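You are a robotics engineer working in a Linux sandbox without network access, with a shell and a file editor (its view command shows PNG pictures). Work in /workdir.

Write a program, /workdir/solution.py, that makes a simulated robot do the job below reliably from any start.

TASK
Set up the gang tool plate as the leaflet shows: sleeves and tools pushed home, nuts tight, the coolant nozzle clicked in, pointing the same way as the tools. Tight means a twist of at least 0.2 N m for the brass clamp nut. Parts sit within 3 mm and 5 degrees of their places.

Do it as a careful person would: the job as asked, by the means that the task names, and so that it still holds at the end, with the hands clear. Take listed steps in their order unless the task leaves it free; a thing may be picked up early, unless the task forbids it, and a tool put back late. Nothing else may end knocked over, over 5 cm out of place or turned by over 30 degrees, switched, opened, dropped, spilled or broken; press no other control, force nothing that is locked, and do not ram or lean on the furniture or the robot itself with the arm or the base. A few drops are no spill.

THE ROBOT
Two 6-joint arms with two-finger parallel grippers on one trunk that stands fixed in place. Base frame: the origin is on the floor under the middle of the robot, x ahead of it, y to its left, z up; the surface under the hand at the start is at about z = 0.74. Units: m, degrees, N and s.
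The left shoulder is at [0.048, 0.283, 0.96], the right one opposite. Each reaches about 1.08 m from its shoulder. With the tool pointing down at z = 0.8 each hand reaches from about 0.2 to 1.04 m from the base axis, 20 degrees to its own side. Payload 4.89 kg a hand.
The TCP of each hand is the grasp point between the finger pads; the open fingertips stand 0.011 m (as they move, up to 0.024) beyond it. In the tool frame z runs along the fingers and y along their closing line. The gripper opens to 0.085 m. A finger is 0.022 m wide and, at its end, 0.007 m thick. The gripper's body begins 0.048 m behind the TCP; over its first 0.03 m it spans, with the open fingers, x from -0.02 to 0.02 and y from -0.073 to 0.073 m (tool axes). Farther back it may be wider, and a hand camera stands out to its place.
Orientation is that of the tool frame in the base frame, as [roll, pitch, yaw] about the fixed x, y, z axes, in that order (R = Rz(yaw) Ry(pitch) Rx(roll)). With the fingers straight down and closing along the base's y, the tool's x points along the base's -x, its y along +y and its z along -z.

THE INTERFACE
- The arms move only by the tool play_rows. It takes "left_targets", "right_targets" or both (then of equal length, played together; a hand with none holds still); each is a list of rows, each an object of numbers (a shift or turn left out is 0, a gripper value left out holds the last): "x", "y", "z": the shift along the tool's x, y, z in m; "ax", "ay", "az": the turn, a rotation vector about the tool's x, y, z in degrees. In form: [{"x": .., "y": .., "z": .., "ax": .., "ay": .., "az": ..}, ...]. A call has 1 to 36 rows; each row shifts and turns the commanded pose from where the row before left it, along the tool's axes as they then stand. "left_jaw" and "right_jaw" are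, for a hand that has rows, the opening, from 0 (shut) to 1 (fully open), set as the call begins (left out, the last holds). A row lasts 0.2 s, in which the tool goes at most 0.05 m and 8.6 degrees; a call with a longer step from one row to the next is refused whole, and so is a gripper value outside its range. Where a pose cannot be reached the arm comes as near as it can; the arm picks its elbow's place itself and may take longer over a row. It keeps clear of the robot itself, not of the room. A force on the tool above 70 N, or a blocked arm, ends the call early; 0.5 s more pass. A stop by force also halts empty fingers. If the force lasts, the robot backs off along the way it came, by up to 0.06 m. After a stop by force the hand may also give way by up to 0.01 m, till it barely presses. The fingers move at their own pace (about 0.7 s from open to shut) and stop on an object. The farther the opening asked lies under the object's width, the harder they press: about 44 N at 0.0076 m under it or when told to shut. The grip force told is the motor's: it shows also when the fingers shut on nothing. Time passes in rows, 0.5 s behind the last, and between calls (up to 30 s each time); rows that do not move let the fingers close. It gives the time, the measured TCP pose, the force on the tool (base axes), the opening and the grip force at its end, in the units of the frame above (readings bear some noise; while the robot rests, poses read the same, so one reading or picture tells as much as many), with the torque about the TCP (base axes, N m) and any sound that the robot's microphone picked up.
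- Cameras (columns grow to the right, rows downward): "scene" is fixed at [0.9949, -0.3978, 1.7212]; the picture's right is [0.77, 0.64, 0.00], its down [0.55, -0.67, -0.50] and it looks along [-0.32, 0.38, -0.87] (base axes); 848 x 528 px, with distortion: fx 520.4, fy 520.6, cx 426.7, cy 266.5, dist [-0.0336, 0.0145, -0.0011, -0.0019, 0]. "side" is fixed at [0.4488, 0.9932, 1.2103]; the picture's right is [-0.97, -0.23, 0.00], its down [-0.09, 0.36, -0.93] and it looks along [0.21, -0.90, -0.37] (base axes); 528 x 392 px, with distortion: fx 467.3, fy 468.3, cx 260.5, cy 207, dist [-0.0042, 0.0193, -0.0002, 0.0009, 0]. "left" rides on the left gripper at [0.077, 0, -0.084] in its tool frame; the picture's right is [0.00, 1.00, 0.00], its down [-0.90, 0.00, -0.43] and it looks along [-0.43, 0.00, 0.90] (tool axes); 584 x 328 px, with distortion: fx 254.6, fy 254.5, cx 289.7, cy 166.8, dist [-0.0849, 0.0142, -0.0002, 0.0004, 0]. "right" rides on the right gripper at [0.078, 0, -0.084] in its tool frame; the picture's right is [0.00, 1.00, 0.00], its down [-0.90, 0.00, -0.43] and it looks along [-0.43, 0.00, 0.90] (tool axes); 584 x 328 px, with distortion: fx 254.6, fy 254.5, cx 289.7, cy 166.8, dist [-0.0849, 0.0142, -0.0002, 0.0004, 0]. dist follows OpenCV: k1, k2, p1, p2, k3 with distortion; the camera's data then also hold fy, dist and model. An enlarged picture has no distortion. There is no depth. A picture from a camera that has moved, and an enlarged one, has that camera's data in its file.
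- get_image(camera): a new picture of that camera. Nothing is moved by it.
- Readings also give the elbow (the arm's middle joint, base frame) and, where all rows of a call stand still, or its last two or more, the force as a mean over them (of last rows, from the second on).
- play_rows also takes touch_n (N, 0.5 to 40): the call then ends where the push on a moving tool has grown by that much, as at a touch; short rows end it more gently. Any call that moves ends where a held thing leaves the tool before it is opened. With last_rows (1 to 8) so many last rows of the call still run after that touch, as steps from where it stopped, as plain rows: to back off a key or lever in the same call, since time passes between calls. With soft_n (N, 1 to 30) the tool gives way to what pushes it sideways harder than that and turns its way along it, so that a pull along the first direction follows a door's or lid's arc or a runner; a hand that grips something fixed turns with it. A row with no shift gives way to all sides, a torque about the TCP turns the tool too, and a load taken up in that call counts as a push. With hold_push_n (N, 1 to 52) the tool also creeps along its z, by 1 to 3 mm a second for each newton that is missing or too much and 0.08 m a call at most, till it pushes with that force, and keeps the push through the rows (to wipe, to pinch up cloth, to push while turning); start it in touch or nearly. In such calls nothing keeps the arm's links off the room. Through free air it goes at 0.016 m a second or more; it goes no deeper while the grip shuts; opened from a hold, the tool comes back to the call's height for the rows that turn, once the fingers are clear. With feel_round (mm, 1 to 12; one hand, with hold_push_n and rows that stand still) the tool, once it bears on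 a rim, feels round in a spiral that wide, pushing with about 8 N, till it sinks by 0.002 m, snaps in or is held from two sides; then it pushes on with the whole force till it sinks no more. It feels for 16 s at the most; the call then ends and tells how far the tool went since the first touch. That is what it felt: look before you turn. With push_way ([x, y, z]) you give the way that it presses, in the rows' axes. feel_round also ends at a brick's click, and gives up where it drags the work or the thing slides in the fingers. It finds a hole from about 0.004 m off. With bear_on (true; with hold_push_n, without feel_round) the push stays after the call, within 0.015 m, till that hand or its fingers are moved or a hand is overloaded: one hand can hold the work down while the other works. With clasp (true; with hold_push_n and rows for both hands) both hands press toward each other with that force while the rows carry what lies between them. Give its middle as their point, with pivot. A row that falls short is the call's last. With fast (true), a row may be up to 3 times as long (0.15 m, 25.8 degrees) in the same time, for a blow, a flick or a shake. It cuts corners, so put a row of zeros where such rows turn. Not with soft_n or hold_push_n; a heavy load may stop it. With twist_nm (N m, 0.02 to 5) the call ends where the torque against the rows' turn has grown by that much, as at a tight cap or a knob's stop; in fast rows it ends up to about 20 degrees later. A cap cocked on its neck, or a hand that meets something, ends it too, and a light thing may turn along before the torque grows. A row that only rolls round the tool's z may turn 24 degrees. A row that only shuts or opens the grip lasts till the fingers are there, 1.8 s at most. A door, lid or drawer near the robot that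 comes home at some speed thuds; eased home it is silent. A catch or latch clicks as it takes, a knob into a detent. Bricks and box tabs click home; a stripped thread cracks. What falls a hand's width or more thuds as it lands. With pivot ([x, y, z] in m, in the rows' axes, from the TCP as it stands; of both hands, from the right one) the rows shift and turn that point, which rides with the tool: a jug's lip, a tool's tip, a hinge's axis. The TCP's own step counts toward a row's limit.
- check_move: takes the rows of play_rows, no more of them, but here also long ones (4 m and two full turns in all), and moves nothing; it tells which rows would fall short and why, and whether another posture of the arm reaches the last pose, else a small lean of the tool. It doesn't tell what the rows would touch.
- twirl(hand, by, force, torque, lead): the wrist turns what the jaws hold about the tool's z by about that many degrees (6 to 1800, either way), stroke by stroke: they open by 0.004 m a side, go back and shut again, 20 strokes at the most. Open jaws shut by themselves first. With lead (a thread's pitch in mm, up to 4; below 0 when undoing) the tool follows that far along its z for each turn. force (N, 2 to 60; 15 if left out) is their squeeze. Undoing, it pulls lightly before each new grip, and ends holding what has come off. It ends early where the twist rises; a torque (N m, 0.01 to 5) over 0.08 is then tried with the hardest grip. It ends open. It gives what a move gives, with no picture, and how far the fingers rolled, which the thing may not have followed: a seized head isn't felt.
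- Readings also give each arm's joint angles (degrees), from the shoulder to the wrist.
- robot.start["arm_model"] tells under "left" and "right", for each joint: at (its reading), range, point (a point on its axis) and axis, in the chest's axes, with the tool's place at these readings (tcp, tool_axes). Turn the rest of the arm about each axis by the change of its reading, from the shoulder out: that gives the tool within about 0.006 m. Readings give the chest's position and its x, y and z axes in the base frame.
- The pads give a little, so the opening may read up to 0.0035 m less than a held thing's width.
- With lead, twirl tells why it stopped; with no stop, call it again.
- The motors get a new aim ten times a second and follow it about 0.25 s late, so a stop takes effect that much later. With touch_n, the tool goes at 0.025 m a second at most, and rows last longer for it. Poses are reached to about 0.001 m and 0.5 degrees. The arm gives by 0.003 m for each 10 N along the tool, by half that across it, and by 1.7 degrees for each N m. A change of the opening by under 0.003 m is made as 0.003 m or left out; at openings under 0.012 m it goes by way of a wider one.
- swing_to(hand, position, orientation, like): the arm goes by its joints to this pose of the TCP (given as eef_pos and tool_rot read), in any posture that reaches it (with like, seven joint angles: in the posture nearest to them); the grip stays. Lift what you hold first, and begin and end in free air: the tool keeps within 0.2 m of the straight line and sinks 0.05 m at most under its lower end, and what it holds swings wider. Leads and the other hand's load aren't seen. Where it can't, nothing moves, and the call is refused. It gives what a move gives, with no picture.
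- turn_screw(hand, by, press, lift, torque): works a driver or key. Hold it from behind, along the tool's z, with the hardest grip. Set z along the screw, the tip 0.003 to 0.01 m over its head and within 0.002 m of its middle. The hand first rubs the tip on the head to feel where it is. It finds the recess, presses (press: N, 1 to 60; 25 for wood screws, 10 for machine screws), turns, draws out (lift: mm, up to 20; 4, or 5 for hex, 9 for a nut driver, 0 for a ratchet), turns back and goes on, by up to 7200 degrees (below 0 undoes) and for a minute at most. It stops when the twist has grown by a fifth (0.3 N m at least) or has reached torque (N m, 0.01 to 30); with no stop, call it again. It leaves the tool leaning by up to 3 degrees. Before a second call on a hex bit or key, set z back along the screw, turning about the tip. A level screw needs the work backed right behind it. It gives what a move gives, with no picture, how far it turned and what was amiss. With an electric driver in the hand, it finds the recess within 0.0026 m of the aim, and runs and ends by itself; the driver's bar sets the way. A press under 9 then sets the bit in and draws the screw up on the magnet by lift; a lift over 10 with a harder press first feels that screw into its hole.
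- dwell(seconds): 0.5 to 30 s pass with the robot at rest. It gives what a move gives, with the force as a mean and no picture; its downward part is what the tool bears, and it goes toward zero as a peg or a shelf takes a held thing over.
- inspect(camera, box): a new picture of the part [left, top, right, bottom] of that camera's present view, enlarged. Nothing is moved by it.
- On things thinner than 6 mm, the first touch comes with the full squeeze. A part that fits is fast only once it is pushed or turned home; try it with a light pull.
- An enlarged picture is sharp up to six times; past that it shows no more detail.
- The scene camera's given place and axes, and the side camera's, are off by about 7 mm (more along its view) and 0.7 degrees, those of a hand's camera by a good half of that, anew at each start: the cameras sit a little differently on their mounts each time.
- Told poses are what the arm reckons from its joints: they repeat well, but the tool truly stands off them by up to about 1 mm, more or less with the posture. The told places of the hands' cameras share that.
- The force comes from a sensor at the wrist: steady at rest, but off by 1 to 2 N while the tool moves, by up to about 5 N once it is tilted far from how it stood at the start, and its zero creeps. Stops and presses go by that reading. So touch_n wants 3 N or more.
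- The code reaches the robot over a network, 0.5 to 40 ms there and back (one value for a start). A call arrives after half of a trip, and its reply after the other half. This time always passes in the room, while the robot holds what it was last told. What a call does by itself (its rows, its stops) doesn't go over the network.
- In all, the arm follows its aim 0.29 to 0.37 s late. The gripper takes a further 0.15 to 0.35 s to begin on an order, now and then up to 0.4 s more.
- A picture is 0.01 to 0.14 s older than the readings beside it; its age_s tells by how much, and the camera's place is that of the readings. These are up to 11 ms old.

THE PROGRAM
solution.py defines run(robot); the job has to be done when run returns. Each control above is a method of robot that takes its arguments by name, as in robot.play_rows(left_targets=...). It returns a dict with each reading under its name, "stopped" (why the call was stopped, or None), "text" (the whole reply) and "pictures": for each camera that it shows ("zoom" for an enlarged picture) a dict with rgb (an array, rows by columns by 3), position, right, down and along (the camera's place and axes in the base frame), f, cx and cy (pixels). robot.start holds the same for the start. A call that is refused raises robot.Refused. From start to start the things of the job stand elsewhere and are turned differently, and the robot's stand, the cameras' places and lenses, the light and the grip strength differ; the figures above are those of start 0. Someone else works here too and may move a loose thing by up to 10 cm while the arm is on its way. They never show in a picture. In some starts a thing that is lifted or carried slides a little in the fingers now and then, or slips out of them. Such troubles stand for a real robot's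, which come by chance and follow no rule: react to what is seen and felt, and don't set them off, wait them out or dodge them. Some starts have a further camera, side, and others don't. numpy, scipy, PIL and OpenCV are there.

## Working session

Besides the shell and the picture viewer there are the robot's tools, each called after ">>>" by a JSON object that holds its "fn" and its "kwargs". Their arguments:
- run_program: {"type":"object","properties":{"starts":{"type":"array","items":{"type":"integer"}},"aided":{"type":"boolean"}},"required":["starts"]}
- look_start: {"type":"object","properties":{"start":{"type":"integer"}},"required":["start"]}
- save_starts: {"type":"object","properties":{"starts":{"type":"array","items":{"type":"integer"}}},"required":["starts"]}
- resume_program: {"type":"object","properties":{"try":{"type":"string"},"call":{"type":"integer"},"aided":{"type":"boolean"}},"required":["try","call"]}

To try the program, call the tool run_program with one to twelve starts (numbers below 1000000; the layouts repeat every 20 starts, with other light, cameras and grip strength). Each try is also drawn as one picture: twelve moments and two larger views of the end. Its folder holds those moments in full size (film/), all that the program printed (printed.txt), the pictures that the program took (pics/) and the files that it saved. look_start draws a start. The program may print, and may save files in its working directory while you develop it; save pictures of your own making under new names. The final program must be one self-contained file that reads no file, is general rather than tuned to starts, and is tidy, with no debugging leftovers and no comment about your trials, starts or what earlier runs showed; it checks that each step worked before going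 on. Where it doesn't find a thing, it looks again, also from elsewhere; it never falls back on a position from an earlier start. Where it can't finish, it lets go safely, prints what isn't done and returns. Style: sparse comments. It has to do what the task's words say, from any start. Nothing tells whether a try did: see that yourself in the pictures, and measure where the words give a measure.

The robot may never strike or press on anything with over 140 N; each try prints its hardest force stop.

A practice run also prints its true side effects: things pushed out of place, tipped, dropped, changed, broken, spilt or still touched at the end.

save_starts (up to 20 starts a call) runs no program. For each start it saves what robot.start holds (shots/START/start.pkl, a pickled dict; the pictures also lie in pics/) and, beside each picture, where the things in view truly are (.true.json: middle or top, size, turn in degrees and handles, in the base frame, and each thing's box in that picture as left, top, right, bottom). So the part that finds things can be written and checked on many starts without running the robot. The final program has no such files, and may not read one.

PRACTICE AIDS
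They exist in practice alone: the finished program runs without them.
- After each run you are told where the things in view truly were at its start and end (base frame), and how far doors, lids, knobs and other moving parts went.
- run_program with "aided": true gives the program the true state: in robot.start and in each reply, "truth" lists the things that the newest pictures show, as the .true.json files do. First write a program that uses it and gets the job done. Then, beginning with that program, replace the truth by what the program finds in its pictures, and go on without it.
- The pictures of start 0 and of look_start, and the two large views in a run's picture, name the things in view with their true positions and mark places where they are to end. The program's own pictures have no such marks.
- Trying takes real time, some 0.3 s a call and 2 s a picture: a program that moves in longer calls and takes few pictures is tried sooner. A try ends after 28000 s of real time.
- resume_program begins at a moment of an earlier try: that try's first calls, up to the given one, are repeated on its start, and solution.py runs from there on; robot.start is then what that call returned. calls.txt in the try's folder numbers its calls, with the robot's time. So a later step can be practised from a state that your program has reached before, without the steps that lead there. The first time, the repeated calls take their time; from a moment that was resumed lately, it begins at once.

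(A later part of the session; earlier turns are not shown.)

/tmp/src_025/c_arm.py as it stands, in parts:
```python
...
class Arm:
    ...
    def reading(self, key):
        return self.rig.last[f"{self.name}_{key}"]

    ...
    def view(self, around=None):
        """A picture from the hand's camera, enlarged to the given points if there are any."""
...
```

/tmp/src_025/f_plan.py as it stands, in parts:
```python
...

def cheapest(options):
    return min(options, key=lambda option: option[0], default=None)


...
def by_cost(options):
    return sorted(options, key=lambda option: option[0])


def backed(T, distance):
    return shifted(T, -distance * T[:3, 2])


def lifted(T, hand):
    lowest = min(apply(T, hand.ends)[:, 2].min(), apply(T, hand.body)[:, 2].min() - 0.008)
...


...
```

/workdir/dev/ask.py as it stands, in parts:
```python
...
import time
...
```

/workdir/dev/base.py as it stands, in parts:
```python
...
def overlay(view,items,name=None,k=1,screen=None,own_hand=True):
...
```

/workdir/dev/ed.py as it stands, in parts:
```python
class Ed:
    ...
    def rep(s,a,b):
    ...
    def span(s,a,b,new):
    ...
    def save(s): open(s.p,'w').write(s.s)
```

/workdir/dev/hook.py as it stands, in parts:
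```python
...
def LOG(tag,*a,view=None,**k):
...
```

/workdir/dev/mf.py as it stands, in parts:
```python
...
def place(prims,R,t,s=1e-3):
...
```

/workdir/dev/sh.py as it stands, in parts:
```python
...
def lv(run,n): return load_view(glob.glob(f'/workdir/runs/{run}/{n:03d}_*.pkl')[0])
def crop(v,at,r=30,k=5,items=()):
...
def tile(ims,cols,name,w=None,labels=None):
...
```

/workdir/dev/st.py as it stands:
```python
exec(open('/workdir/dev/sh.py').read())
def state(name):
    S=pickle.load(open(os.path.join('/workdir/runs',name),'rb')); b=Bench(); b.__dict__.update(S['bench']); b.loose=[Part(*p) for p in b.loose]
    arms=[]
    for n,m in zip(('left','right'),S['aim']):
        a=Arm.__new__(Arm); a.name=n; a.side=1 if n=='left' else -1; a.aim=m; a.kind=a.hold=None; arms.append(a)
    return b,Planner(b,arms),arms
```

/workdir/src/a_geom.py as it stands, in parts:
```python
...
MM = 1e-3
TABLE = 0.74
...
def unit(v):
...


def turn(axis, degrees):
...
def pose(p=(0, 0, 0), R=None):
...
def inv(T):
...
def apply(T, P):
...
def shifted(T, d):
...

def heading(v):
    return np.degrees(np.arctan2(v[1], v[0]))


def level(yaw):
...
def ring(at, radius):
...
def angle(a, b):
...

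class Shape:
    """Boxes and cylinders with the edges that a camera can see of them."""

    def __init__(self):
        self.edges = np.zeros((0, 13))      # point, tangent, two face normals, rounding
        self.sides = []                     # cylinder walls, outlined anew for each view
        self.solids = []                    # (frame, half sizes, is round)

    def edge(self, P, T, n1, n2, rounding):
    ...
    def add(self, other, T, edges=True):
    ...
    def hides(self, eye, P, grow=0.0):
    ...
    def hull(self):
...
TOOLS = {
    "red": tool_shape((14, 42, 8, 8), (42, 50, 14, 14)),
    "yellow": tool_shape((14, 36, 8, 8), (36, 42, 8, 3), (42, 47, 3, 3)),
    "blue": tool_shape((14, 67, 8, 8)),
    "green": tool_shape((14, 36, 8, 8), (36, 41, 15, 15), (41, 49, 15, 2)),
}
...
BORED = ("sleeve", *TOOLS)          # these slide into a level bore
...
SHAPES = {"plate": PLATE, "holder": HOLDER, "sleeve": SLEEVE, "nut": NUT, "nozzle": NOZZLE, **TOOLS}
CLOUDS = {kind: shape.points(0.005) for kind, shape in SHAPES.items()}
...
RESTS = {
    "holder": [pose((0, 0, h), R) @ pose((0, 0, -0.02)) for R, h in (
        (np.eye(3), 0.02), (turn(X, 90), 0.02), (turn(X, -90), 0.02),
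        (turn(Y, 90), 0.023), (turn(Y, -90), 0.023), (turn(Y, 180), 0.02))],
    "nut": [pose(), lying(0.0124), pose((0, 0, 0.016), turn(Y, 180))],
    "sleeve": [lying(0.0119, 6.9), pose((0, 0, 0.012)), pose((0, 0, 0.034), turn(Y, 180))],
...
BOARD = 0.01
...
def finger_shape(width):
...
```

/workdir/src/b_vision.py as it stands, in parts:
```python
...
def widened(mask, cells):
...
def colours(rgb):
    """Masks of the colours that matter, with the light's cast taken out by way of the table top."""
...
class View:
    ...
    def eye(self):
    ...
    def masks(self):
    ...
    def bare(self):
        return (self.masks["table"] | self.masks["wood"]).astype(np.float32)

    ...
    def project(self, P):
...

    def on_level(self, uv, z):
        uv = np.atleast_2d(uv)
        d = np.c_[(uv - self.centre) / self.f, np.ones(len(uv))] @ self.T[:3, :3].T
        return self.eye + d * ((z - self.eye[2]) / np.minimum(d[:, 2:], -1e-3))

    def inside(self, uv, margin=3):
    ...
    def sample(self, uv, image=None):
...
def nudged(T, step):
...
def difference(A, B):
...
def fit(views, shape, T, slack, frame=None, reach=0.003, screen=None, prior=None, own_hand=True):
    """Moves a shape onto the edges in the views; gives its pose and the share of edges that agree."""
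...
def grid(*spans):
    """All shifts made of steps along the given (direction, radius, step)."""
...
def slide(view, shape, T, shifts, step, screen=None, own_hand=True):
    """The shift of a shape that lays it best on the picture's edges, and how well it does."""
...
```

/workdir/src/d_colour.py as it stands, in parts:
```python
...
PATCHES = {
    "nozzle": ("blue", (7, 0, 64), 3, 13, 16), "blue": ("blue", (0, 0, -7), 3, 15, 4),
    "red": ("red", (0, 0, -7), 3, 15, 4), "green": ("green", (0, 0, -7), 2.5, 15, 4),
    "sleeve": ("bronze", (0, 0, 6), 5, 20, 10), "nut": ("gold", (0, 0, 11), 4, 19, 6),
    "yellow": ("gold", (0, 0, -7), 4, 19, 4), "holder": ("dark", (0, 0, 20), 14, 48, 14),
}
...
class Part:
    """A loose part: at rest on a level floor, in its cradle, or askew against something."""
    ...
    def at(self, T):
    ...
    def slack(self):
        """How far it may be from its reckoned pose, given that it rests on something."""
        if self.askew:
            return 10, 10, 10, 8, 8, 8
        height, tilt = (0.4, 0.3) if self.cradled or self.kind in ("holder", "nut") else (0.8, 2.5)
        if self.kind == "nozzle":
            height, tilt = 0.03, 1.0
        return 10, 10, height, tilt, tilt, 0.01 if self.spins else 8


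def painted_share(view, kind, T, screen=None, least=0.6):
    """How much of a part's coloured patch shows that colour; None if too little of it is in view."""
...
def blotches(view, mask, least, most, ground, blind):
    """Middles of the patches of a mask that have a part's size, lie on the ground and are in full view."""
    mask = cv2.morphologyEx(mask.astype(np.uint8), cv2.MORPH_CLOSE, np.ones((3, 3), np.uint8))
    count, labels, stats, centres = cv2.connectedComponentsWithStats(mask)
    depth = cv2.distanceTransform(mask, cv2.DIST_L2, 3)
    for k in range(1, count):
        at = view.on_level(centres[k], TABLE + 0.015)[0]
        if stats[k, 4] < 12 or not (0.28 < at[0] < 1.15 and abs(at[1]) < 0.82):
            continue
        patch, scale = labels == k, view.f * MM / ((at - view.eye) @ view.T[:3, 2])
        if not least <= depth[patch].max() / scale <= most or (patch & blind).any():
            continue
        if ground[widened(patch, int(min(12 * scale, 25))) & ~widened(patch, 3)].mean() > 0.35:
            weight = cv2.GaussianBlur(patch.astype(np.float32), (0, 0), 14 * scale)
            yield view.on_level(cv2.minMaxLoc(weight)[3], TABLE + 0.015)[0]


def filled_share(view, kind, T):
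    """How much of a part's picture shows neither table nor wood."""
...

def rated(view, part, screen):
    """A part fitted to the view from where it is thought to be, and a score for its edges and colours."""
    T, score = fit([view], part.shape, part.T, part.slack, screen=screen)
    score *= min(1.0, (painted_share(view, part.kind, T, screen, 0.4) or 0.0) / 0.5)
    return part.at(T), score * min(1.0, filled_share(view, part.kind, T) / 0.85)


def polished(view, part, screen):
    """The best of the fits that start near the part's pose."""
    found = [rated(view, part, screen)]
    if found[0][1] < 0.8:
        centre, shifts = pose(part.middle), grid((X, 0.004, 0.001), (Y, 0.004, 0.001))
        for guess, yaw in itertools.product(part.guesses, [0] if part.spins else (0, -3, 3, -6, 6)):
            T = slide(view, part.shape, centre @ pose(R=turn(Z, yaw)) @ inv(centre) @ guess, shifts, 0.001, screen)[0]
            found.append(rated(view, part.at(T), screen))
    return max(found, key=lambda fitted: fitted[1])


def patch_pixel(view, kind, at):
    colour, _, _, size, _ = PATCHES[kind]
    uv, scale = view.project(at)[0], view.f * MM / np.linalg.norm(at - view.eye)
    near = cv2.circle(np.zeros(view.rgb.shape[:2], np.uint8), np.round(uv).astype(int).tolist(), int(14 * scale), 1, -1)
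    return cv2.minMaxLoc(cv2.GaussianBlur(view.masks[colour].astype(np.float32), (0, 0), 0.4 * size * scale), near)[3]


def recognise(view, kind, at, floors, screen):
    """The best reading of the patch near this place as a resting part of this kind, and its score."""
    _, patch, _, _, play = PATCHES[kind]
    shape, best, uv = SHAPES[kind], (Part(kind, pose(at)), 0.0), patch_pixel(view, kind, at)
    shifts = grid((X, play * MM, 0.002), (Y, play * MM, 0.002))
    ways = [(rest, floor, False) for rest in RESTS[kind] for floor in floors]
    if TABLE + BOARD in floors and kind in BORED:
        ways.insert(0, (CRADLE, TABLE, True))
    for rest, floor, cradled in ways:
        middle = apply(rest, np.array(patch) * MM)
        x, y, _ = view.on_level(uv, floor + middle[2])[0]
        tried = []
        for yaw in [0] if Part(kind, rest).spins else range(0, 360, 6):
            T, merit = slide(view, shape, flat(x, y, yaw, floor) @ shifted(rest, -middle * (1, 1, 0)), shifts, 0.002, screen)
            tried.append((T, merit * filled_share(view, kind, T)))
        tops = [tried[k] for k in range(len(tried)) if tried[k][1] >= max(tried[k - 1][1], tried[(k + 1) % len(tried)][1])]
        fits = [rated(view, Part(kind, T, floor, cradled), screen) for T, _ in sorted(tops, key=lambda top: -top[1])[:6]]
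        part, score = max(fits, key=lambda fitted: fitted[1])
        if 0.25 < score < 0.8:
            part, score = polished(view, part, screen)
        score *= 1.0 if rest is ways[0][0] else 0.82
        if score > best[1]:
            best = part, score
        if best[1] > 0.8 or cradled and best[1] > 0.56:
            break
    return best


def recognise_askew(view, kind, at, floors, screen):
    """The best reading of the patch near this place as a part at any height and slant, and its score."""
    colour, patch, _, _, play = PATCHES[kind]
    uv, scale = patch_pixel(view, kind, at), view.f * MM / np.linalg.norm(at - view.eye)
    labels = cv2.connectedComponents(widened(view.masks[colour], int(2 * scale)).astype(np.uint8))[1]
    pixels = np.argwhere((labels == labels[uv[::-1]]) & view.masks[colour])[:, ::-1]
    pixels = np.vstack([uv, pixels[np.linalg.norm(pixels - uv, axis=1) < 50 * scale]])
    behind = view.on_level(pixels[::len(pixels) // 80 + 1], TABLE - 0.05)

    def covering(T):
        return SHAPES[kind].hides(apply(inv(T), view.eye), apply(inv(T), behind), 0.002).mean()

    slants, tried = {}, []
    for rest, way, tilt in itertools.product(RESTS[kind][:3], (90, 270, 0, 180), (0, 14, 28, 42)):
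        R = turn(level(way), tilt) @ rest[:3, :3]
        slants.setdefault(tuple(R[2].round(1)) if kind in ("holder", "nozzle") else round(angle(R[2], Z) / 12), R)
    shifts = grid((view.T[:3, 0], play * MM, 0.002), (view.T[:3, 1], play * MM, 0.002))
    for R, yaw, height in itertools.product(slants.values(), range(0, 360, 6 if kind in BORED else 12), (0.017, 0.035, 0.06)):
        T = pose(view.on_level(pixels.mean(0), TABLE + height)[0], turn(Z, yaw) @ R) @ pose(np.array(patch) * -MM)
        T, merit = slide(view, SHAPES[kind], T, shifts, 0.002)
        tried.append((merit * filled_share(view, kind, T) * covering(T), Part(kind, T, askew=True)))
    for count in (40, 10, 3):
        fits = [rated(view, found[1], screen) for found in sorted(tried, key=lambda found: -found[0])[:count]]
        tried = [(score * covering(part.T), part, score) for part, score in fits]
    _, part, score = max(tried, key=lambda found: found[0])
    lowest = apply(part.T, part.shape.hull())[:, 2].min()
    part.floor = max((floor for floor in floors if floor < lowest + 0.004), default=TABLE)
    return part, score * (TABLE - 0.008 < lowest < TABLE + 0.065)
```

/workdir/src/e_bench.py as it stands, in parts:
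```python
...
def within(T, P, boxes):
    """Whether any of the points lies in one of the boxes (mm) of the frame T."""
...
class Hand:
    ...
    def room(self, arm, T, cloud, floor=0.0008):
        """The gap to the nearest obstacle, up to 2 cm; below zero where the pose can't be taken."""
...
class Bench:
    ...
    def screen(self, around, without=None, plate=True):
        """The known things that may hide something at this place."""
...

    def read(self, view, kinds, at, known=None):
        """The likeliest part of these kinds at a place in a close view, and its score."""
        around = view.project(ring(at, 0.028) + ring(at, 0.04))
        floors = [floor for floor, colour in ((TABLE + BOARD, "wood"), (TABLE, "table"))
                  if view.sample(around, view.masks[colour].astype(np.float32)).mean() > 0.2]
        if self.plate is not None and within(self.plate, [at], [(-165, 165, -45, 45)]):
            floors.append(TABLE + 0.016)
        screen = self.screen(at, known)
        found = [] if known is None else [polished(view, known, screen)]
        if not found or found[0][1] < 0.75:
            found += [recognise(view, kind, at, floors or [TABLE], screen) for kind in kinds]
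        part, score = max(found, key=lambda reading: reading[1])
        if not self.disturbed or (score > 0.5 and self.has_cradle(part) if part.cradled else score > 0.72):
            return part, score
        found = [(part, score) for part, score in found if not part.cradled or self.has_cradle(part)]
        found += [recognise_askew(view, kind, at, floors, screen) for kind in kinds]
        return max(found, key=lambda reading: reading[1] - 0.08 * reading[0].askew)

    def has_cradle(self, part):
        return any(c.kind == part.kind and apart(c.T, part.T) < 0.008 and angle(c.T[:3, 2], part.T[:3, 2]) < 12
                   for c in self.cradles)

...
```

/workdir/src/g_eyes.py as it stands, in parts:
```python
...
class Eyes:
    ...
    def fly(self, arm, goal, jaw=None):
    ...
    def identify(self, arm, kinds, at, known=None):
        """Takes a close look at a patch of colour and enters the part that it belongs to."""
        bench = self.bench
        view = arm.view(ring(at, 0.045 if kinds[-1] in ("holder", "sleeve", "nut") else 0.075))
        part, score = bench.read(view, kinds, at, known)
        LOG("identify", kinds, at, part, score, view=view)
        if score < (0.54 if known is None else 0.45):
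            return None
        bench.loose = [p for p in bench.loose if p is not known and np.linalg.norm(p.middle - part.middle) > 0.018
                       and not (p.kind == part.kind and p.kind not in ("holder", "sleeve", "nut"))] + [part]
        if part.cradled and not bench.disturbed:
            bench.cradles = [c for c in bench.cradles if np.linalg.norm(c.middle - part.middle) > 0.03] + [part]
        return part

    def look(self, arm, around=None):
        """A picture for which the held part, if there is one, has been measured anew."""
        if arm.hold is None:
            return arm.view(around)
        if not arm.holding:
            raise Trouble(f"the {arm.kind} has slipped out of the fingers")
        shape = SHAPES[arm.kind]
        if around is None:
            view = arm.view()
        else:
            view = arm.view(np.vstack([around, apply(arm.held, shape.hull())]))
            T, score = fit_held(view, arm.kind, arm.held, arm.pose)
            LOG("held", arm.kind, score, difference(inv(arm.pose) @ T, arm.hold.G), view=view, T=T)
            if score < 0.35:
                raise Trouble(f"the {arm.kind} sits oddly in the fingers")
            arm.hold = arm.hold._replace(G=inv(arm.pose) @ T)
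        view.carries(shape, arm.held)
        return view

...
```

```bash
cd /workdir && cat > /tmp/e.py <<'E'
exec(open('/workdir/dev/ed.py').read())
e=Ed('d_colour.py')
e.span('def recognise_askew','',
'''def joined(mask, uv, gap, radius):
    """Some of the pixels of a mask that hang together with this one, across small gaps."""
    labels = cv2.connectedComponents(widened(mask, int(gap)).astype(np.uint8))[1]
    pixels = np.argwhere((labels == labels[uv[::-1]]) & mask)[:, ::-1]
    pixels = np.vstack([uv, pixels[np.linalg.norm(pixels - uv, axis=1) < radius]])
    return pixels[::len(pixels) // 100 + 1]


def recognise_askew(view, kind, at, floors, screen):
    """The best reading of the patch near this place as a part at any height and slant, and its score."""
    (colour, patch, _, _, play), shape = PATCHES[kind], SHAPES[kind]
    uv, scale = patch_pixel(view, kind, at), view.f * MM / np.linalg.norm(at - view.eye)
    painted = joined(view.masks[colour], uv, 2 * scale, 50 * scale)
    behind = view.on_level(joined((view.bare == 0) & ~view.own_hand, uv, scale, 65 * scale), TABLE)
    behind = np.vstack([view.on_level(painted[::2], TABLE), behind[~screen.hides(view.eye, behind, 0.002)]])

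    def covering(T):
        return shape.hides(apply(inv(T), view.eye), apply(inv(T), 2 * behind - view.eye), 0.002).mean()

    slants, tried, centre = {}, [], pose(np.array(patch) * MM)
    for rest, way, tilt in itertools.product(RESTS[kind][:3], (90, 270, 0, 180), (0, 14, 28, 42)):
        R = turn(level(way), tilt) @ rest[:3, :3]
        slants.setdefault(tuple(R[2].round(1)) if kind in ("holder", "nozzle") else round(angle(R[2], Z) / 12), R)
    shifts = grid((view.T[:3, 0], play * MM, 0.002), (view.T[:3, 1], play * MM, 0.002))
    for R, yaw, height in itertools.product(slants.values(), range(0, 360, 6 if kind in BORED else 12), (0.017, 0.035, 0.06)):
        T = pose(view.on_level(painted.mean(0), TABLE + height)[0], turn(Z, yaw) @ R) @ inv(centre)
        T, merit = slide(view, shape, T, shifts, 0.002)
        tried.append((-merit * filled_share(view, kind, T) * covering(T), Part(kind, T, askew=True)))
    starts = [found[1] for found in by_cost(tried)[:50]]
    for tilt in (10, 6, 3):
        fits = by_cost((-score * covering(part.T), part, score) for part, score in (rated(view, s, screen) for s in starts))
        starts = [part.at(part.T @ centre @ pose(d * Z, turn(axis, a)) @ inv(centre)) for _, part, _ in fits[:3]
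                  for axis in (X, Y)[kind in BORED:] for a in (-tilt, 0, tilt) for d in (-0.002, 0, 0.002)]
    _, part, score = fits[0]
    lowest = apply(part.T, shape.hull())[:, 2].min()
    part.floor = max((floor for floor in floors if floor < lowest + 0.004), default=TABLE)
    return part, score * (TABLE - 0.008 < lowest < TABLE + 0.065)
''')
e.save()
f=Ed('f_plan.py')
i=f.s.index('def cheapest'); j=f.s.index('def backed'); blk=f.s[i:j]; f.s=f.s[:i]+f.s[j:]; f.save()
a=Ed('a_geom.py'); print(a.s[:a.s.index('class Shape')]); k=a.s.index('# ----',a.s.index('def heading')); a.s=a.s[:k]+blk+a.s[k:]; a.save()
E
python /tmp/e.py; export OMP_NUM_THREADS=1;  python dev/ask.py 025 41:70,41:86,41:99,41:104,41:148,41:199,41:273,41:310,54:59,54:67,54:102,57:89,57:92,57:94,57:95,57:108
```

```text
"""Sets up the gang tool plate: holders, sleeves, tools, nuts, coolant nozzle."""
import collections
import contextlib
import functools
import itertools
import re

import cv2
import numpy as np
from scipy.ndimage import gaussian_filter
from scipy.spatial.transform import Rotation

MM = 1e-3
TABLE = 0.74
X, Y, Z = np.eye(3)


class Trouble(Exception):
    """A step did not work out."""


# ---------------------------------------------------------------- poses

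def unit(v):
    return np.asarray(v, float) / (np.linalg.norm(v) + 1e-12)


def turn(axis, degrees):
    return cv2.Rodrigues(unit(axis) * np.radians(degrees))[0]


def pose(p=(0, 0, 0), R=None):
    T = np.eye(4)
    T[:3, 3] = p
    if R is not None:
        T[:3, :3] = R
    return T


def inv(T):
    return pose(-T[:3, :3].T @ T[:3, 3], T[:3, :3].T)


def apply(T, P):
    return np.asarray(P, float) @ T[:3, :3].T + T[:3, 3]


def shifted(T, d):
    return pose(T[:3, 3] + d, T[:3, :3])


def flat(x, y, yaw, z=TABLE):
    return pose((x, y, z), turn(Z, yaw))


def heading(v):
    return np.degrees(np.arctan2(v[1], v[0]))


def level(yaw):
    return np.array([np.cos(np.radians(yaw)), np.sin(np.radians(yaw)), 0.0])


def ring(at, radius):
    return [at + radius * level(a) for a in range(0, 360, 30)]


def wrap(degrees):
    return (degrees + 180) % 360 - 180


def rotvec(R):
    return np.degrees(Rotation.from_matrix(R).as_rotvec())


def angle(a, b):
    return np.degrees(np.arccos(np.clip(unit(a) @ unit(b), -1, 1)))


def swing(a, b):
    """The least rotation that takes direction a to b."""
    axis = np.cross(a, b)
    if np.linalg.norm(axis) < 1e-9:
        axis = np.cross(a, (0.3, 0.5, 0.8))
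    return turn(axis, angle(a, b))


def down(yaw, lean=0.0):
    """Fingers down, camera side towards yaw; lean tips the fingers towards that side."""
    return turn(Z, yaw) @ np.diag([1.0, -1.0, -1.0]) @ turn(Y, lean)


def apart(A, B):
    return np.linalg.norm(A[:2, 3] - B[:2, 3])


# ---------------------------------------------------------------- shapes (given in mm, kept in m)


41:70 sleeve [ 861.1 -218.6  764.9] yaw 19.9 polar 75.7 0.75 A 0.63 8s
41:86 sleeve [ 860.8 -220.6  764.6] yaw 20.5 polar 73.8 0.75 A 0.86 7s
41:99 sleeve [ 877.7 -214.4  760.1] yaw -161.1 polar 124.9 0.74 A 0.46 7s
41:104 sleeve [ 861.3 -216.9  762.1] yaw 12.7 polar 59.4 0.74 A 0.76 8s
41:148 sleeve [ 861.2 -218.9  765.4] yaw 19.2 polar 75.9 0.75 A 0.77 7s
41:199 sleeve [ 872.1 -218.5  755.1] yaw 15.4 polar 25.4 0.74 A 0.52 9s
41:273 sleeve [ 846.1 -218.3  792.2] yaw 18.7 polar 68.9 0.75 A 0.39 8s
41:310 sleeve [ 860.5 -220.2  765.2] yaw 20.3 polar 74.1 0.75 A 0.87 7s
54:59 sleeve [ 787.  -175.1  769.3] yaw -21.5 polar 179.9 0.74 A 0.80 6s
54:67 sleeve [ 777.1 -174.9  756.8] yaw 0.5 polar 71.5 0.74 A 0.88 6s
54:102 sleeve [ 684.4 -380.2  763. ] yaw -6.6 polar 90.4 0.75 A 0.84 6s
57:89 red [ 547.2 -294.4  734.2] yaw 14.2 polar 73.8 0.74 A 0.00 5s
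57:92 red [ 538.3 -294.   756.9] yaw -16.6 polar 116.8 0.74 A 0.00 4s
57:94 red [ 556.1 -292.1  749.8] yaw -165.0 polar 90.1 0.74  0.51 5s
57:95 red [ 537.4 -298.3  750.2] yaw 19.7 polar 91.2 0.74  0.54 5s
57:108 red [ 541.9 -298.   749.3] yaw 15.1 polar 88.5 0.74  0.50 5s
```

```bash
cd /workdir && cat > /tmp/t.py <<'E'
exec(open('/workdir/dev/st.py').read())
ims=[]
for st,ns,kind,T0 in ((41,(70,86,99,104,148,199,273,310),'sleeve',pose((.856,-.221,.7635),turn(Z,20)@turn(Y,74))),(57,(89,92,94,95,108),'red',pose((.553,-.294,.752),turn(Z,15)@turn(Y,75)))):
    vs=[lv(f'025_start{st}',n) for n in ns]; T=T0
    for r in (0.005,0.003,0.002): T,s=fit(vs,SHAPES[kind],T,(10,10,10,8,8,8),reach=r)
    p=Part(kind,T,askew=True).at(T); print((p.middle*1e3).round(1),heading(T[:3,2]),angle(T[:3,2],Z),s)
    for n,v in zip(ns,vs):
        q,s=rated(v,p,Shape()); raw=fit([v],p.shape,p.T,p.slack,reach=0.0015)
        print(n,(q.middle*1e3).round(1),'%.1f %.1f score %.2f raw %.2f painted %.2f filled %.2f slide %.2f'%(heading(q.T[:3,2]),angle(q.T[:3,2],Z),s,raw[1],painted_share(v,kind,q.T,None,0.4) or -1,filled_share(v,kind,q.T),slide(v,p.shape,q.T,np.zeros((1,3)),0.002)[1]))
        if n in(99,273,92,94): ims.append(crop(v,p.middle,130,2,[(p.shape,raw[0])]))
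tile(ims,4,'v/a.png',w=1500)
E
python /tmp/t.py
```

```text
[ 860.8 -219.   766.4] 19.308787596694945 75.20517224651556 0.6881517558096832
70 [ 861.1 -218.7  765.1] 20.0 75.9 score 0.61 raw 0.87 painted 0.91 filled 0.60 slide 6.11
86 [ 860.9 -220.2  765. ] 18.3 76.0 score 0.85 raw 0.89 painted 0.93 filled 0.81 slide 6.59
99 [ 861.4 -218.7  764.7] 19.2 75.8 score 0.82 raw 0.80 painted 0.92 filled 0.88 slide 6.07
104 [ 861.2 -217.9  764.4] 18.2 72.0 score 0.52 raw 0.65 painted 0.84 filled 0.67 slide 6.72
148 [ 861.2 -218.9  765.5] 19.3 75.9 score 0.76 raw 0.85 painted 0.89 filled 0.75 slide 6.32
199 [ 861.3 -218.9  765.8] 19.5 76.2 score 0.91 raw 0.92 painted 0.95 filled 0.90 slide 5.09
273 [ 861.  -219.   764.9] 19.2 76.1 score 0.77 raw 0.84 painted 0.90 filled 0.79 slide 5.83
310 [ 860.7 -220.   765.4] 18.4 75.9 score 0.82 raw 0.89 painted 0.92 filled 0.80 slide 6.32
[ 540.4 -298.2  747.6] 15.108965669535404 74.0303505120663 0.3999891561278959
89 [ 541.5 -297.4  746.9] 15.3 78.6 score 0.47 raw 0.38 painted 1.00 filled 0.94 slide 6.40
92 [ 539.2 -299.5  745.8] 12.5 77.1 score 0.32 raw 0.33 painted 0.60 filled 0.82 slide 4.73
94 [ 540.9 -297.7  746.9] 15.7 75.4 score 0.53 raw 0.55 painted 0.89 filled 0.82 slide 5.73
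95 [ 539.3 -297.9  746.2] 16.0 76.1 score 0.45 raw 0.47 painted 0.68 filled 0.77 slide 5.42
108 [ 542.1 -298.   746. ] 14.9 75.7 score 0.56 raw 0.56 painted 0.93 filled 0.93 slide 6.27
```

View /workdir/v/a.png

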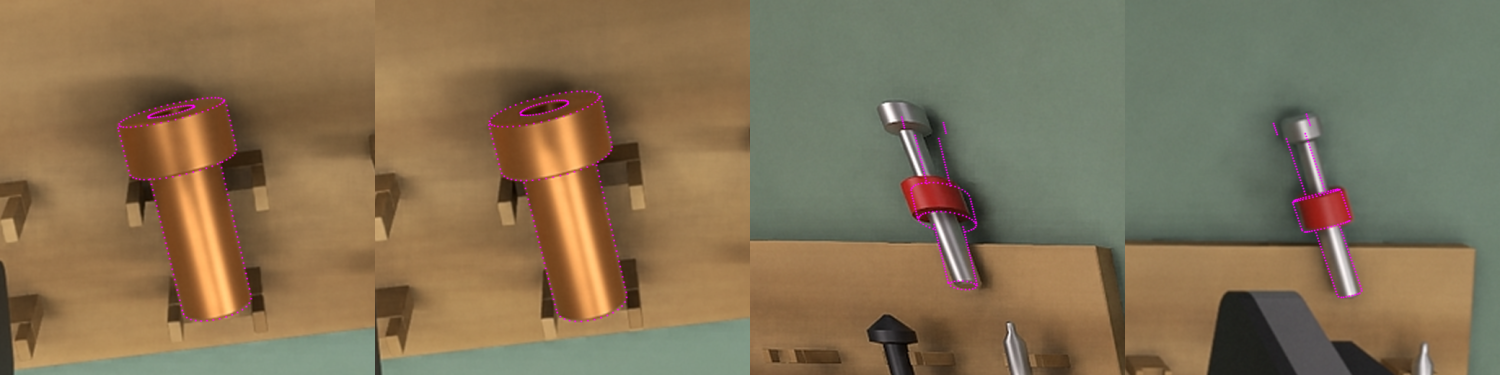

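```bash
cd /workdir && cat > /tmp/e.py <<'E'
exec(open('/workdir/dev/ed.py').read())
e=Ed('b_vision.py')
e.rep('''        return (self.masks["table"] | self.masks["wood"]).astype(np.float32)''',
'''        gleam = int(self.f / 70)
        bronze = ~widened(~widened(self.masks["bronze"], gleam), gleam)
        return (self.masks["table"] | self.masks["wood"] & ~bronze).astype(np.float32)''')
e.save()
e=Ed('d_colour.py')
e.rep('def rated(view, part, screen):','def rated(view, part, screen, reach=0.003):')
e.rep('part.slack, screen=screen)','part.slack, reach=reach, screen=screen)')
e.span('    slants, tried, centre =','    lowest = apply',
'''    slants, tried, centre, luck = {}, [], pose(np.array(patch) * MM), np.random.default_rng(0)
    for rest, way, tilt in itertools.product(RESTS[kind][:3], (90, 270, 0, 180), (0, 14, 28, 42)):
        R = turn(level(way), tilt) @ rest[:3, :3]
        slants.setdefault(tuple(R[2].round(1)) if kind in ("holder", "nozzle") else round(angle(R[2], Z) / 12), R)
    for R, yaw, height in itertools.product(slants.values(), range(0, 360, 6), (0.012, 0.022, 0.034, 0.05, 0.066)):
        T = pose(view.on_level(painted.mean(0), TABLE + height)[0], turn(Z, yaw) @ R) @ inv(centre)
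        P = apply(T, CLOUDS[kind])
        if P[:, 2].min() > TABLE - 0.006:
            tried.append(((view.sample(view.project(P), view.bare).mean() - 1) * covering(T), Part(kind, T, askew=True)))
    parents, fits = [found[1] for found in by_cost(tried)[:120]], []
    for spread in (0.3, 1.5, 1, 1, 0.5):
        for parent in parents:
            step = np.r_[luck.normal(0, 0.001, 3) + luck.normal(0, 0.003) * unit(at - view.eye), luck.normal(0, 0.06, 3)]
            part, score = rated(view, parent.at(nudged(parent.T @ centre, spread * step) @ inv(centre)), screen, 0.002)
            fits.append((-score * covering(part.T), part, score))
        fits, leaders = by_cost(fits), []
        for _, part, _ in fits:
            if all(np.linalg.norm(difference(part.T, other.T)[3:]) > 0.2 for other in leaders[:5]):
                leaders.append(part)
        parents = 6 * leaders[:5] + 6 * leaders[:2]
    _, part, score = fits[0]
''')
e.save()
E
python /tmp/e.py; export OMP_NUM_THREADS=1;  python dev/ask.py 025 41:70,41:86,41:99,41:104,41:148,41:199,41:273,41:310,54:59,54:67,54:102,57:89,57:92,57:94,57:95,57:108
```

```text
41:70 sleeve [ 858.1 -233.8  783.1] yaw 17.1 polar 70.7 0.75 A 0.52 9s
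41:86 sleeve [ 860.8 -220.6  764.6] yaw 20.5 polar 73.9 0.75 A 0.91 8s
41:99 sleeve [ 861.6 -218.8  764.4] yaw 19.1 polar 75.9 0.75 A 0.83 9s
41:104 sleeve [ 860.6 -217.8  763.4] yaw 19.4 polar 75.0 0.75 A 0.92 8s
41:148 sleeve [ 861.8 -218.9  764. ] yaw 19.2 polar 75.9 0.75 A 0.79 9s
41:199 sleeve [ 861.4 -218.9  765.8] yaw 19.6 polar 76.3 0.75 A 0.92 9s
41:273 sleeve [ 861.2 -219.   764.5] yaw 19.0 polar 75.8 0.75 A 0.78 9s
41:310 sleeve [ 860.6 -220.4  765. ] yaw 20.4 polar 73.9 0.75 A 0.92 8s
54:59 sleeve [ 787.2 -175.1  768.9] yaw -54.7 polar 179.9 0.74 A 0.82 7s
54:67 sleeve [ 777.3 -174.   755.3] yaw -0.7 polar 69.5 0.74 A 0.86 7s
54:102 sleeve [ 684.4 -380.2  763. ] yaw -6.6 polar 90.3 0.75 A 0.84 7s
57:89 red [ 563.7 -290.4  736.7] yaw -166.7 polar 88.1 0.74 A 0.00 8s
57:92 red [ 538.7 -291.6  759.6] yaw 14.4 polar 84.3 0.75 A 0.81 6s
57:94 red [ 556.1 -292.1  749.8] yaw -165.0 polar 90.1 0.74  0.51 8s
57:95 red [ 537.4 -298.3  750.2] yaw 19.7 polar 91.2 0.74  0.54 7s
57:108 red [ 540.4 -298.5  750.9] yaw 15.0 polar 81.3 0.74 A 0.65 7s
```

```bash
cd /workdir && cat > /tmp/t.py <<'E'
exec(open('/workdir/dev/st.py').read())
ims=[]; rng=np.random.default_rng(0)
for n in (89,92,94,95,108):
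    v=lv('025_start57',n); R=turn(Z,14.5)@turn(Y,82); out=[]
    for k in range(150):
        T=nudged(pose(np.array((.540,-.296,.754))+.015*R[:,2],R),np.r_[rng.normal(0,.002,3),rng.normal(0,.03,3)])
        q,s=rated(v,Part('red',T,askew=True),Shape(),0.0015); out.append((-s,q))
    for s,q in by_cost(out)[:2]: print(n,(q.middle*1e3).round(1),'%.1f %.1f score %.2f filled %.2f'%(heading(q.T[:3,2]),angle(q.T[:3,2],Z),-s,filled_share(v,'red',q.T)),sum(o[0]<s+0.05 for o in out))
    ims.append(crop(v,q.middle,110,2,[(q.shape,q.T)])); v.rgb=np.dstack([(v.bare*255).astype(np.uint8)]*3); ims.append(crop(v,q.middle,110,2))
tile(ims[::2]+ims[1::2],5,'v/a.png',w=1500)
E
python /tmp/t.py
```

```text
89 [ 539.6 -298.   751.2] 14.7 81.9 score 0.52 filled 0.93 14
89 [ 541.5 -296.9  745.8] 14.7 84.7 score 0.51 filled 0.94 17
92 [ 538.5 -293.1  758. ] 14.2 84.6 score 0.81 filled 0.91 12
92 [ 538.6 -291.7  759.5] 14.2 84.5 score 0.81 filled 0.90 15
94 [ 540.5 -295.2  746.6] 12.4 76.7 score 0.69 filled 0.93 6
94 [ 540.8 -294.7  745. ] 12.9 77.0 score 0.68 filled 0.93 6
95 [ 538.6 -297.6  750.1] 15.6 83.1 score 0.72 filled 0.94 3
95 [ 538.5 -297.5  749.8] 15.4 83.0 score 0.72 filled 0.94 3
108 [ 541.1 -298.3  749.9] 14.9 80.8 score 0.64 filled 0.93 5
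108 [ 542.4 -297.9  748.2] 14.9 80.6 score 0.63 filled 0.94 5
```

View /workdir/v/a.png

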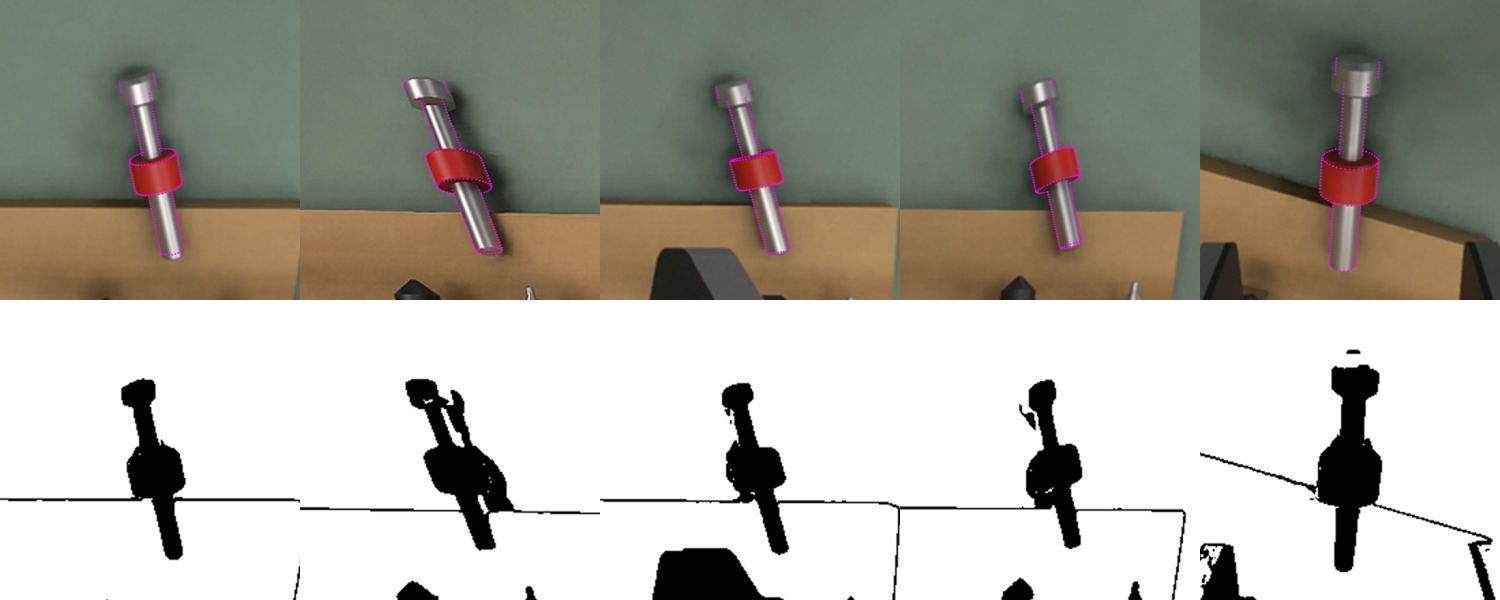

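```bash
cd /workdir && cat > /tmp/e.py <<'E'
exec(open('/workdir/dev/ed.py').read())
e=Ed('d_colour.py')
e.span('def rated(','def polished','''def rated(views, part, screen, reach=0.003, slack=None):
    """A part fitted to the views from where it is thought to be, and a score for its edges and colours."""
    T, score = fit(views, part.shape, part.T, slack or part.slack, reach=reach, screen=screen)
    painted = np.mean([painted_share(view, part.kind, T, screen, 0.4) or 0.0 for view in views])
    filled = np.mean([filled_share(view, part.kind, T) for view in views])
    return part.at(T), score * min(1.0, painted / 0.5) * min(1.0, filled / 0.85)


''')
e.s=e.s.replace('rated(view, ','rated([view], ')
e.rep('return 10, 10, 10, 8, 8, 8','return 10, 10, 0.3, 1, 1, 8')
e.span('def patch_pixel','def recognise(','''def density(view, kind, at):
    """The mask of a kind's colour, blurred to the size that its patch has at this place."""
    colour, _, _, size, _ = PATCHES[kind]
    return cv2.GaussianBlur(view.masks[colour].astype(np.float32), (0, 0), 0.4 * size * view.scale(at))


def patch_pixel(view, kind, at):
    near = cv2.circle(np.zeros(view.rgb.shape[:2], np.uint8), np.round(view.project(at)[0]).astype(int).tolist(),
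                      int(14 * view.scale(at)), 1, -1)
    return cv2.minMaxLoc(density(view, kind, at), near)[3]


''')
e.span('def recognise_askew','','''def silhouette(view, kind, at, screen):
    """The middle of the patch near this place, and far points behind all that hangs together with it."""
    uv, scale = patch_pixel(view, kind, at), view.scale(at)
    painted = joined(view.masks[PATCHES[kind][0]], uv, 2 * scale, 50 * scale)
    solid = widened(~widened((view.bare > 0) | view.own_hand, int(scale)), int(scale))
    behind = view.on_level(joined(solid, uv, scale, 65 * scale), TABLE)
    behind = np.vstack([view.on_level(painted[::2], TABLE), behind[~screen.hides(view.eye, behind, 0.002)]])
    return painted.mean(0), 2 * behind - view.eye


def slants(kind):
    """Ways in which a part may be tipped out of its rests."""
    found = {}
    for rest, way, tilt in itertools.product(RESTS[kind][:3], (90, 270, 0, 180), (0, 12, 24, 38)):
        R = turn(level(way), tilt) @ rest[:3, :3]
        found.setdefault(tuple(R[2].round(1)) if kind in ("holder", "nozzle") else round(angle(R[2], Z) / 11), R)
    return found.values()


def recognise_askew(views, kind, at, screen):
    """The best reading of a patch in two views as a part at any height and slant, and its score."""
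    (first, second), shape, centre = views, SHAPES[kind], pose(np.array(PATCHES[kind][1]) * MM)
    uv, behind = silhouette(first, kind, at, screen)
    ray = np.vstack([first.on_level(uv, TABLE + height) for height in np.arange(0.008, 0.08, 0.001)])
    at = ray[second.sample(second.project(ray), density(second, kind, at)).argmax()]
    uv, behind_too = silhouette(second, kind, at, screen)
    at, sight = ray[np.linalg.norm(second.project(ray) - uv, axis=1).argmin()], unit(at - first.eye)

    def covering(T):
        return np.mean([shape.hides(apply(inv(T), view.eye), apply(inv(T), P), 0.002).mean()
                        for view, P in zip(views, (behind, behind_too))])

    seeds, fits, luck = [], [], np.random.default_rng(0)
    for R, yaw, depth in itertools.product(slants(kind), range(0, 360, 6), (-0.005, 0, 0.005)):
        T = pose(at + depth * sight, turn(Z, yaw) @ R) @ inv(centre)
        P = apply(T, CLOUDS[kind])
        spill = np.mean([view.sample(view.project(P), view.bare) for view in views])
        seeds.append(((spill - 1) * covering(T) * (P[:, 2].min() > TABLE - 0.006), Part(kind, T, askew=True)))
    parents = [part for _, part in by_cost(seeds)[:80]]
    for spread in (0.3, 1.5, 1, 1, 0.5):
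        for parent in parents:
            step = np.r_[luck.normal(0, 0.0012, 3) + luck.normal(0, 0.002) * sight, luck.normal(0, 0.05, 3)]
            start = parent.at(nudged(parent.T @ centre, spread * step) @ inv(centre))
            part, score = rated(views, start, screen, 0.002, (10, 10, 10, 8, 8, 8))
            fits.append((-score * covering(part.T) ** 2, part, score))
        fits, leaders = by_cost(fits), []
        for _, part, _ in fits:
            if all(np.linalg.norm(difference(part.T, other.T)[3:]) > 0.2 for other in leaders[:4]):
                leaders.append(part)
        parents = 5 * leaders[:4] + 10 * leaders[:1]
    return fits[0][1:]
''')
e.rep('labels == k, view.f * MM / ((at - view.eye) @ view.T[:3, 2])','labels == k, view.f * MM / ((at - view.eye) @ view.T[:3, 2])')
e.save()
e=Ed('b_vision.py')
e.rep('''    def on_level(self''','''    def scale(self, at):
        """Pixels for each mm at this place."""
        return self.f * MM / np.linalg.norm(at - self.eye)

    def on_level(self''')
e.save()
e=Ed('e_bench.py')
e.span('    def read(self','    def has_cradle','''    def floors(self, view, at):
        """The heights of what a part at this place may lie on."""
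        around = view.project(ring(at, 0.028) + ring(at, 0.04))
        floors = [floor for floor, colour in ((TABLE + BOARD, "wood"), (TABLE, "table"))
                  if view.sample(around, view.masks[colour].astype(np.float32)).mean() > 0.2]
        if self.plate is not None and within(self.plate, [at], [(-165, 165, -45, 45)]):
            floors.append(TABLE + 0.016)
        return floors or [TABLE]

    def read(self, view, kinds, at, known, second_view):
        """The likeliest part of these kinds at a place in a close view, and its score."""
        floors, screen = self.floors(view, at), self.screen(at, known)
        found = [] if known is None else [polished(view, known, screen)]
        if not found or found[0][1] < 0.75:
            found += [recognise(view, kind, at, floors, screen) for kind in kinds]
        part, score = max(found, key=lambda reading: reading[1])
        sure = score > 0.6 and self.has_cradle(part) if part.cradled else score > 0.74
        other = self.disturbed and not sure and second_view()
        if not other:
            return part, score
        found = [rated([view, other], part, screen) for part, _ in found if not part.cradled or self.has_cradle(part)]
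        for kind in kinds:
            part, score = recognise_askew([view, other], kind, at, screen)
            lowest = apply(part.T, part.shape.hull())[:, 2].min()
            part.floor = max((floor for floor in floors if floor < lowest + 0.004), default=TABLE)
            found.append((part, score * (TABLE - 0.008 < lowest < TABLE + 0.065)))
        return max(found, key=lambda reading: reading[1] - 0.1 * reading[0].askew)

''')
e.save()
e=Ed('g_eyes.py')
e.span('''        bench = self.bench
        view = arm.view(ring(at, 0.045''','''        bench.loose = [p for p''','''        bench, radius = self.bench, 0.045 if kinds[-1] in ("holder", "sleeve", "nut") else 0.075
        view = arm.view(ring(at, radius))
        part, score = bench.read(view, kinds, at, known, lambda: self.glance(arm, view.eye, at, radius))
        LOG("identify", kinds, at, part, score, view=view)
        if score < (0.54 if known is None and not (bench.disturbed and part.kind in TOOLS) else 0.45):
            return None
''')
e.rep('''    def look(self, arm, around=None):''','''    def glance(self, arm, eye, at, radius):
        """A close view of a place from some way aside, after which the hand comes back; None if there is no room."""
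        back, hand, cloud, options = arm.aim, self.hand(arm), self.bench.cloud(on_board=False), []
        around = np.array(ring(at, radius) + ring(at + 0.05 * unit(eye - at), radius))
        middle, things = (around + 2 * at) / 3, self.bench.screen(at, far=0.03)
        for way, reach, rise in itertools.product(range(0, 360, 30), (0.05, 0.1, 0.16), (0, 0.05)):
            T = shifted(lifted(back, hand), reach * level(way) + rise * Z)
            arm.lens.T = T @ arm.mount
            hidden = Shape().add(finger_shape(arm.width), T).add(things, np.eye(4)).hides(arm.lens.eye, middle)
            shown = (arm.lens.inside(arm.lens.project(middle), 15) & ~hidden).mean()
            if shown > 0.4 and hand.room(arm, T, cloud) > 0.008:
                options.append((-shown ** 2 * min(28, angle(eye - at, arm.lens.eye - at)) + 20 * (reach + rise), T))
        if not options:
            return None
        self.fly(arm, cheapest(options)[1])
        view = arm.view(around)
        LOG("glance", angle(eye - at, view.eye - at), view=view)
        self.fly(arm, back)
        return view

    def look(self, arm, around=None):''')
e.rep('things = (around + 2 * at) / 3, self.bench.screen(at, far=0.03)','things = (around + 2 * at) / 3, self.bench.screen(at, known)')
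e.rep('def glance(self, arm, eye, at, radius):','def glance(self, arm, eye, at, radius, known):')
e.rep('view.eye, at, radius))','view.eye, at, radius, known))')
e.save()
E
python /tmp/e.py; cat > dev/ask.py <<'E'
exec(open('/workdir/dev/st.py').read())
import time
# ask.py RUN st:n[:m],...  re-reads identify views with a disturbed bench (m: second view, default n-1)
ims=[];lab=[]
for spec in sys.argv[2].split(','):
    st,n,m=(list(map(int,spec.split(':')))+[None])[:3]; run=f'{sys.argv[1]}_start{st}'; v=lv(run,n); w=lv(run,m or n-1); a=v.extra['args']; sc=v.extra['scene']
    b=Bench(); b.plate=sc['plate']; b.mounted=sc['mounted']; b.disturbed=True
    first=sorted(glob.glob(f'/workdir/runs/{run}/state_*.pkl'),key=lambda s:int(s.split('_')[-1][:-4]))[0]
    b.cradles=[p for p in state(first)[0].loose if p.cradled]
    kinds,at=(a[0],a[1]) if isinstance(a[0],list) else ([a[0]],v.extra['T'][:3,3])
    b.loose=[Part(k,T) for k,T in sc['loose'] if k not in kinds or np.linalg.norm(T[:3,3]-at)>0.03]
    t=time.time(); p,s=b.read(v,kinds,at,None,lambda:w)
    print(spec,p.kind,(p.middle*1e3).round(1),'yaw %.1f polar %.1f'%(heading(p.T[:3,2]),angle(p.T[:3,2],Z)),p.floor,'C'*p.cradled+'A'*p.askew,'%.2f'%s,'%.0fs'%(time.time()-t),'%.0fdeg'%angle(v.eye-at,w.eye-at))
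    ims+=[overlay(u,[(p.shape,p.T)]) for u in (v,w)]; lab+=[spec,'']
tile(ims,4,'v/a.png',labels=lab,w=1600)
E
export OMP_NUM_THREADS=1;  python dev/ask.py 025 41:70:104,41:99:104,41:104:199,41:86:99,57:89:92,57:94:92,57:95:92,57:108:92,57:108:95
```

```text
41:70:104 sleeve [ 861.  -217.5  763.1] yaw 18.4 polar 72.9 0.75 A 0.68 12s 7deg
41:99:104 sleeve [ 860.  -219.1  766.1] yaw 19.4 polar 75.3 0.75 A 0.77 11s 26deg
41:104:199 sleeve [ 860.8 -219.1  766.9] yaw 19.5 polar 75.9 0.75 A 0.73 11s 20deg
41:86:99 sleeve [ 860.6 -218.8  766.6] yaw 19.0 polar 75.5 0.75 A 0.83 11s 40deg
57:89:92 red [ 539.3 -298.   751.2] yaw 14.9 polar 81.8 0.74 A 0.58 10s 60deg
57:94:92 red [ 537.6 -298.8  753.2] yaw 17.8 polar 90.6 0.74 A 0.55 10s 69deg
57:95:92 red [ 538.6 -298.4  751.1] yaw 17.0 polar 85.6 0.74 A 0.54 10s 66deg
57:108:92 red [ 540.7 -298.4  750.5] yaw 15.0 polar 81.7 0.74 A 0.62 10s 63deg
57:108:95 red [ 539.3 -298.8  752.3] yaw 14.9 polar 82.0 0.74 A 0.67 10s 43deg
```

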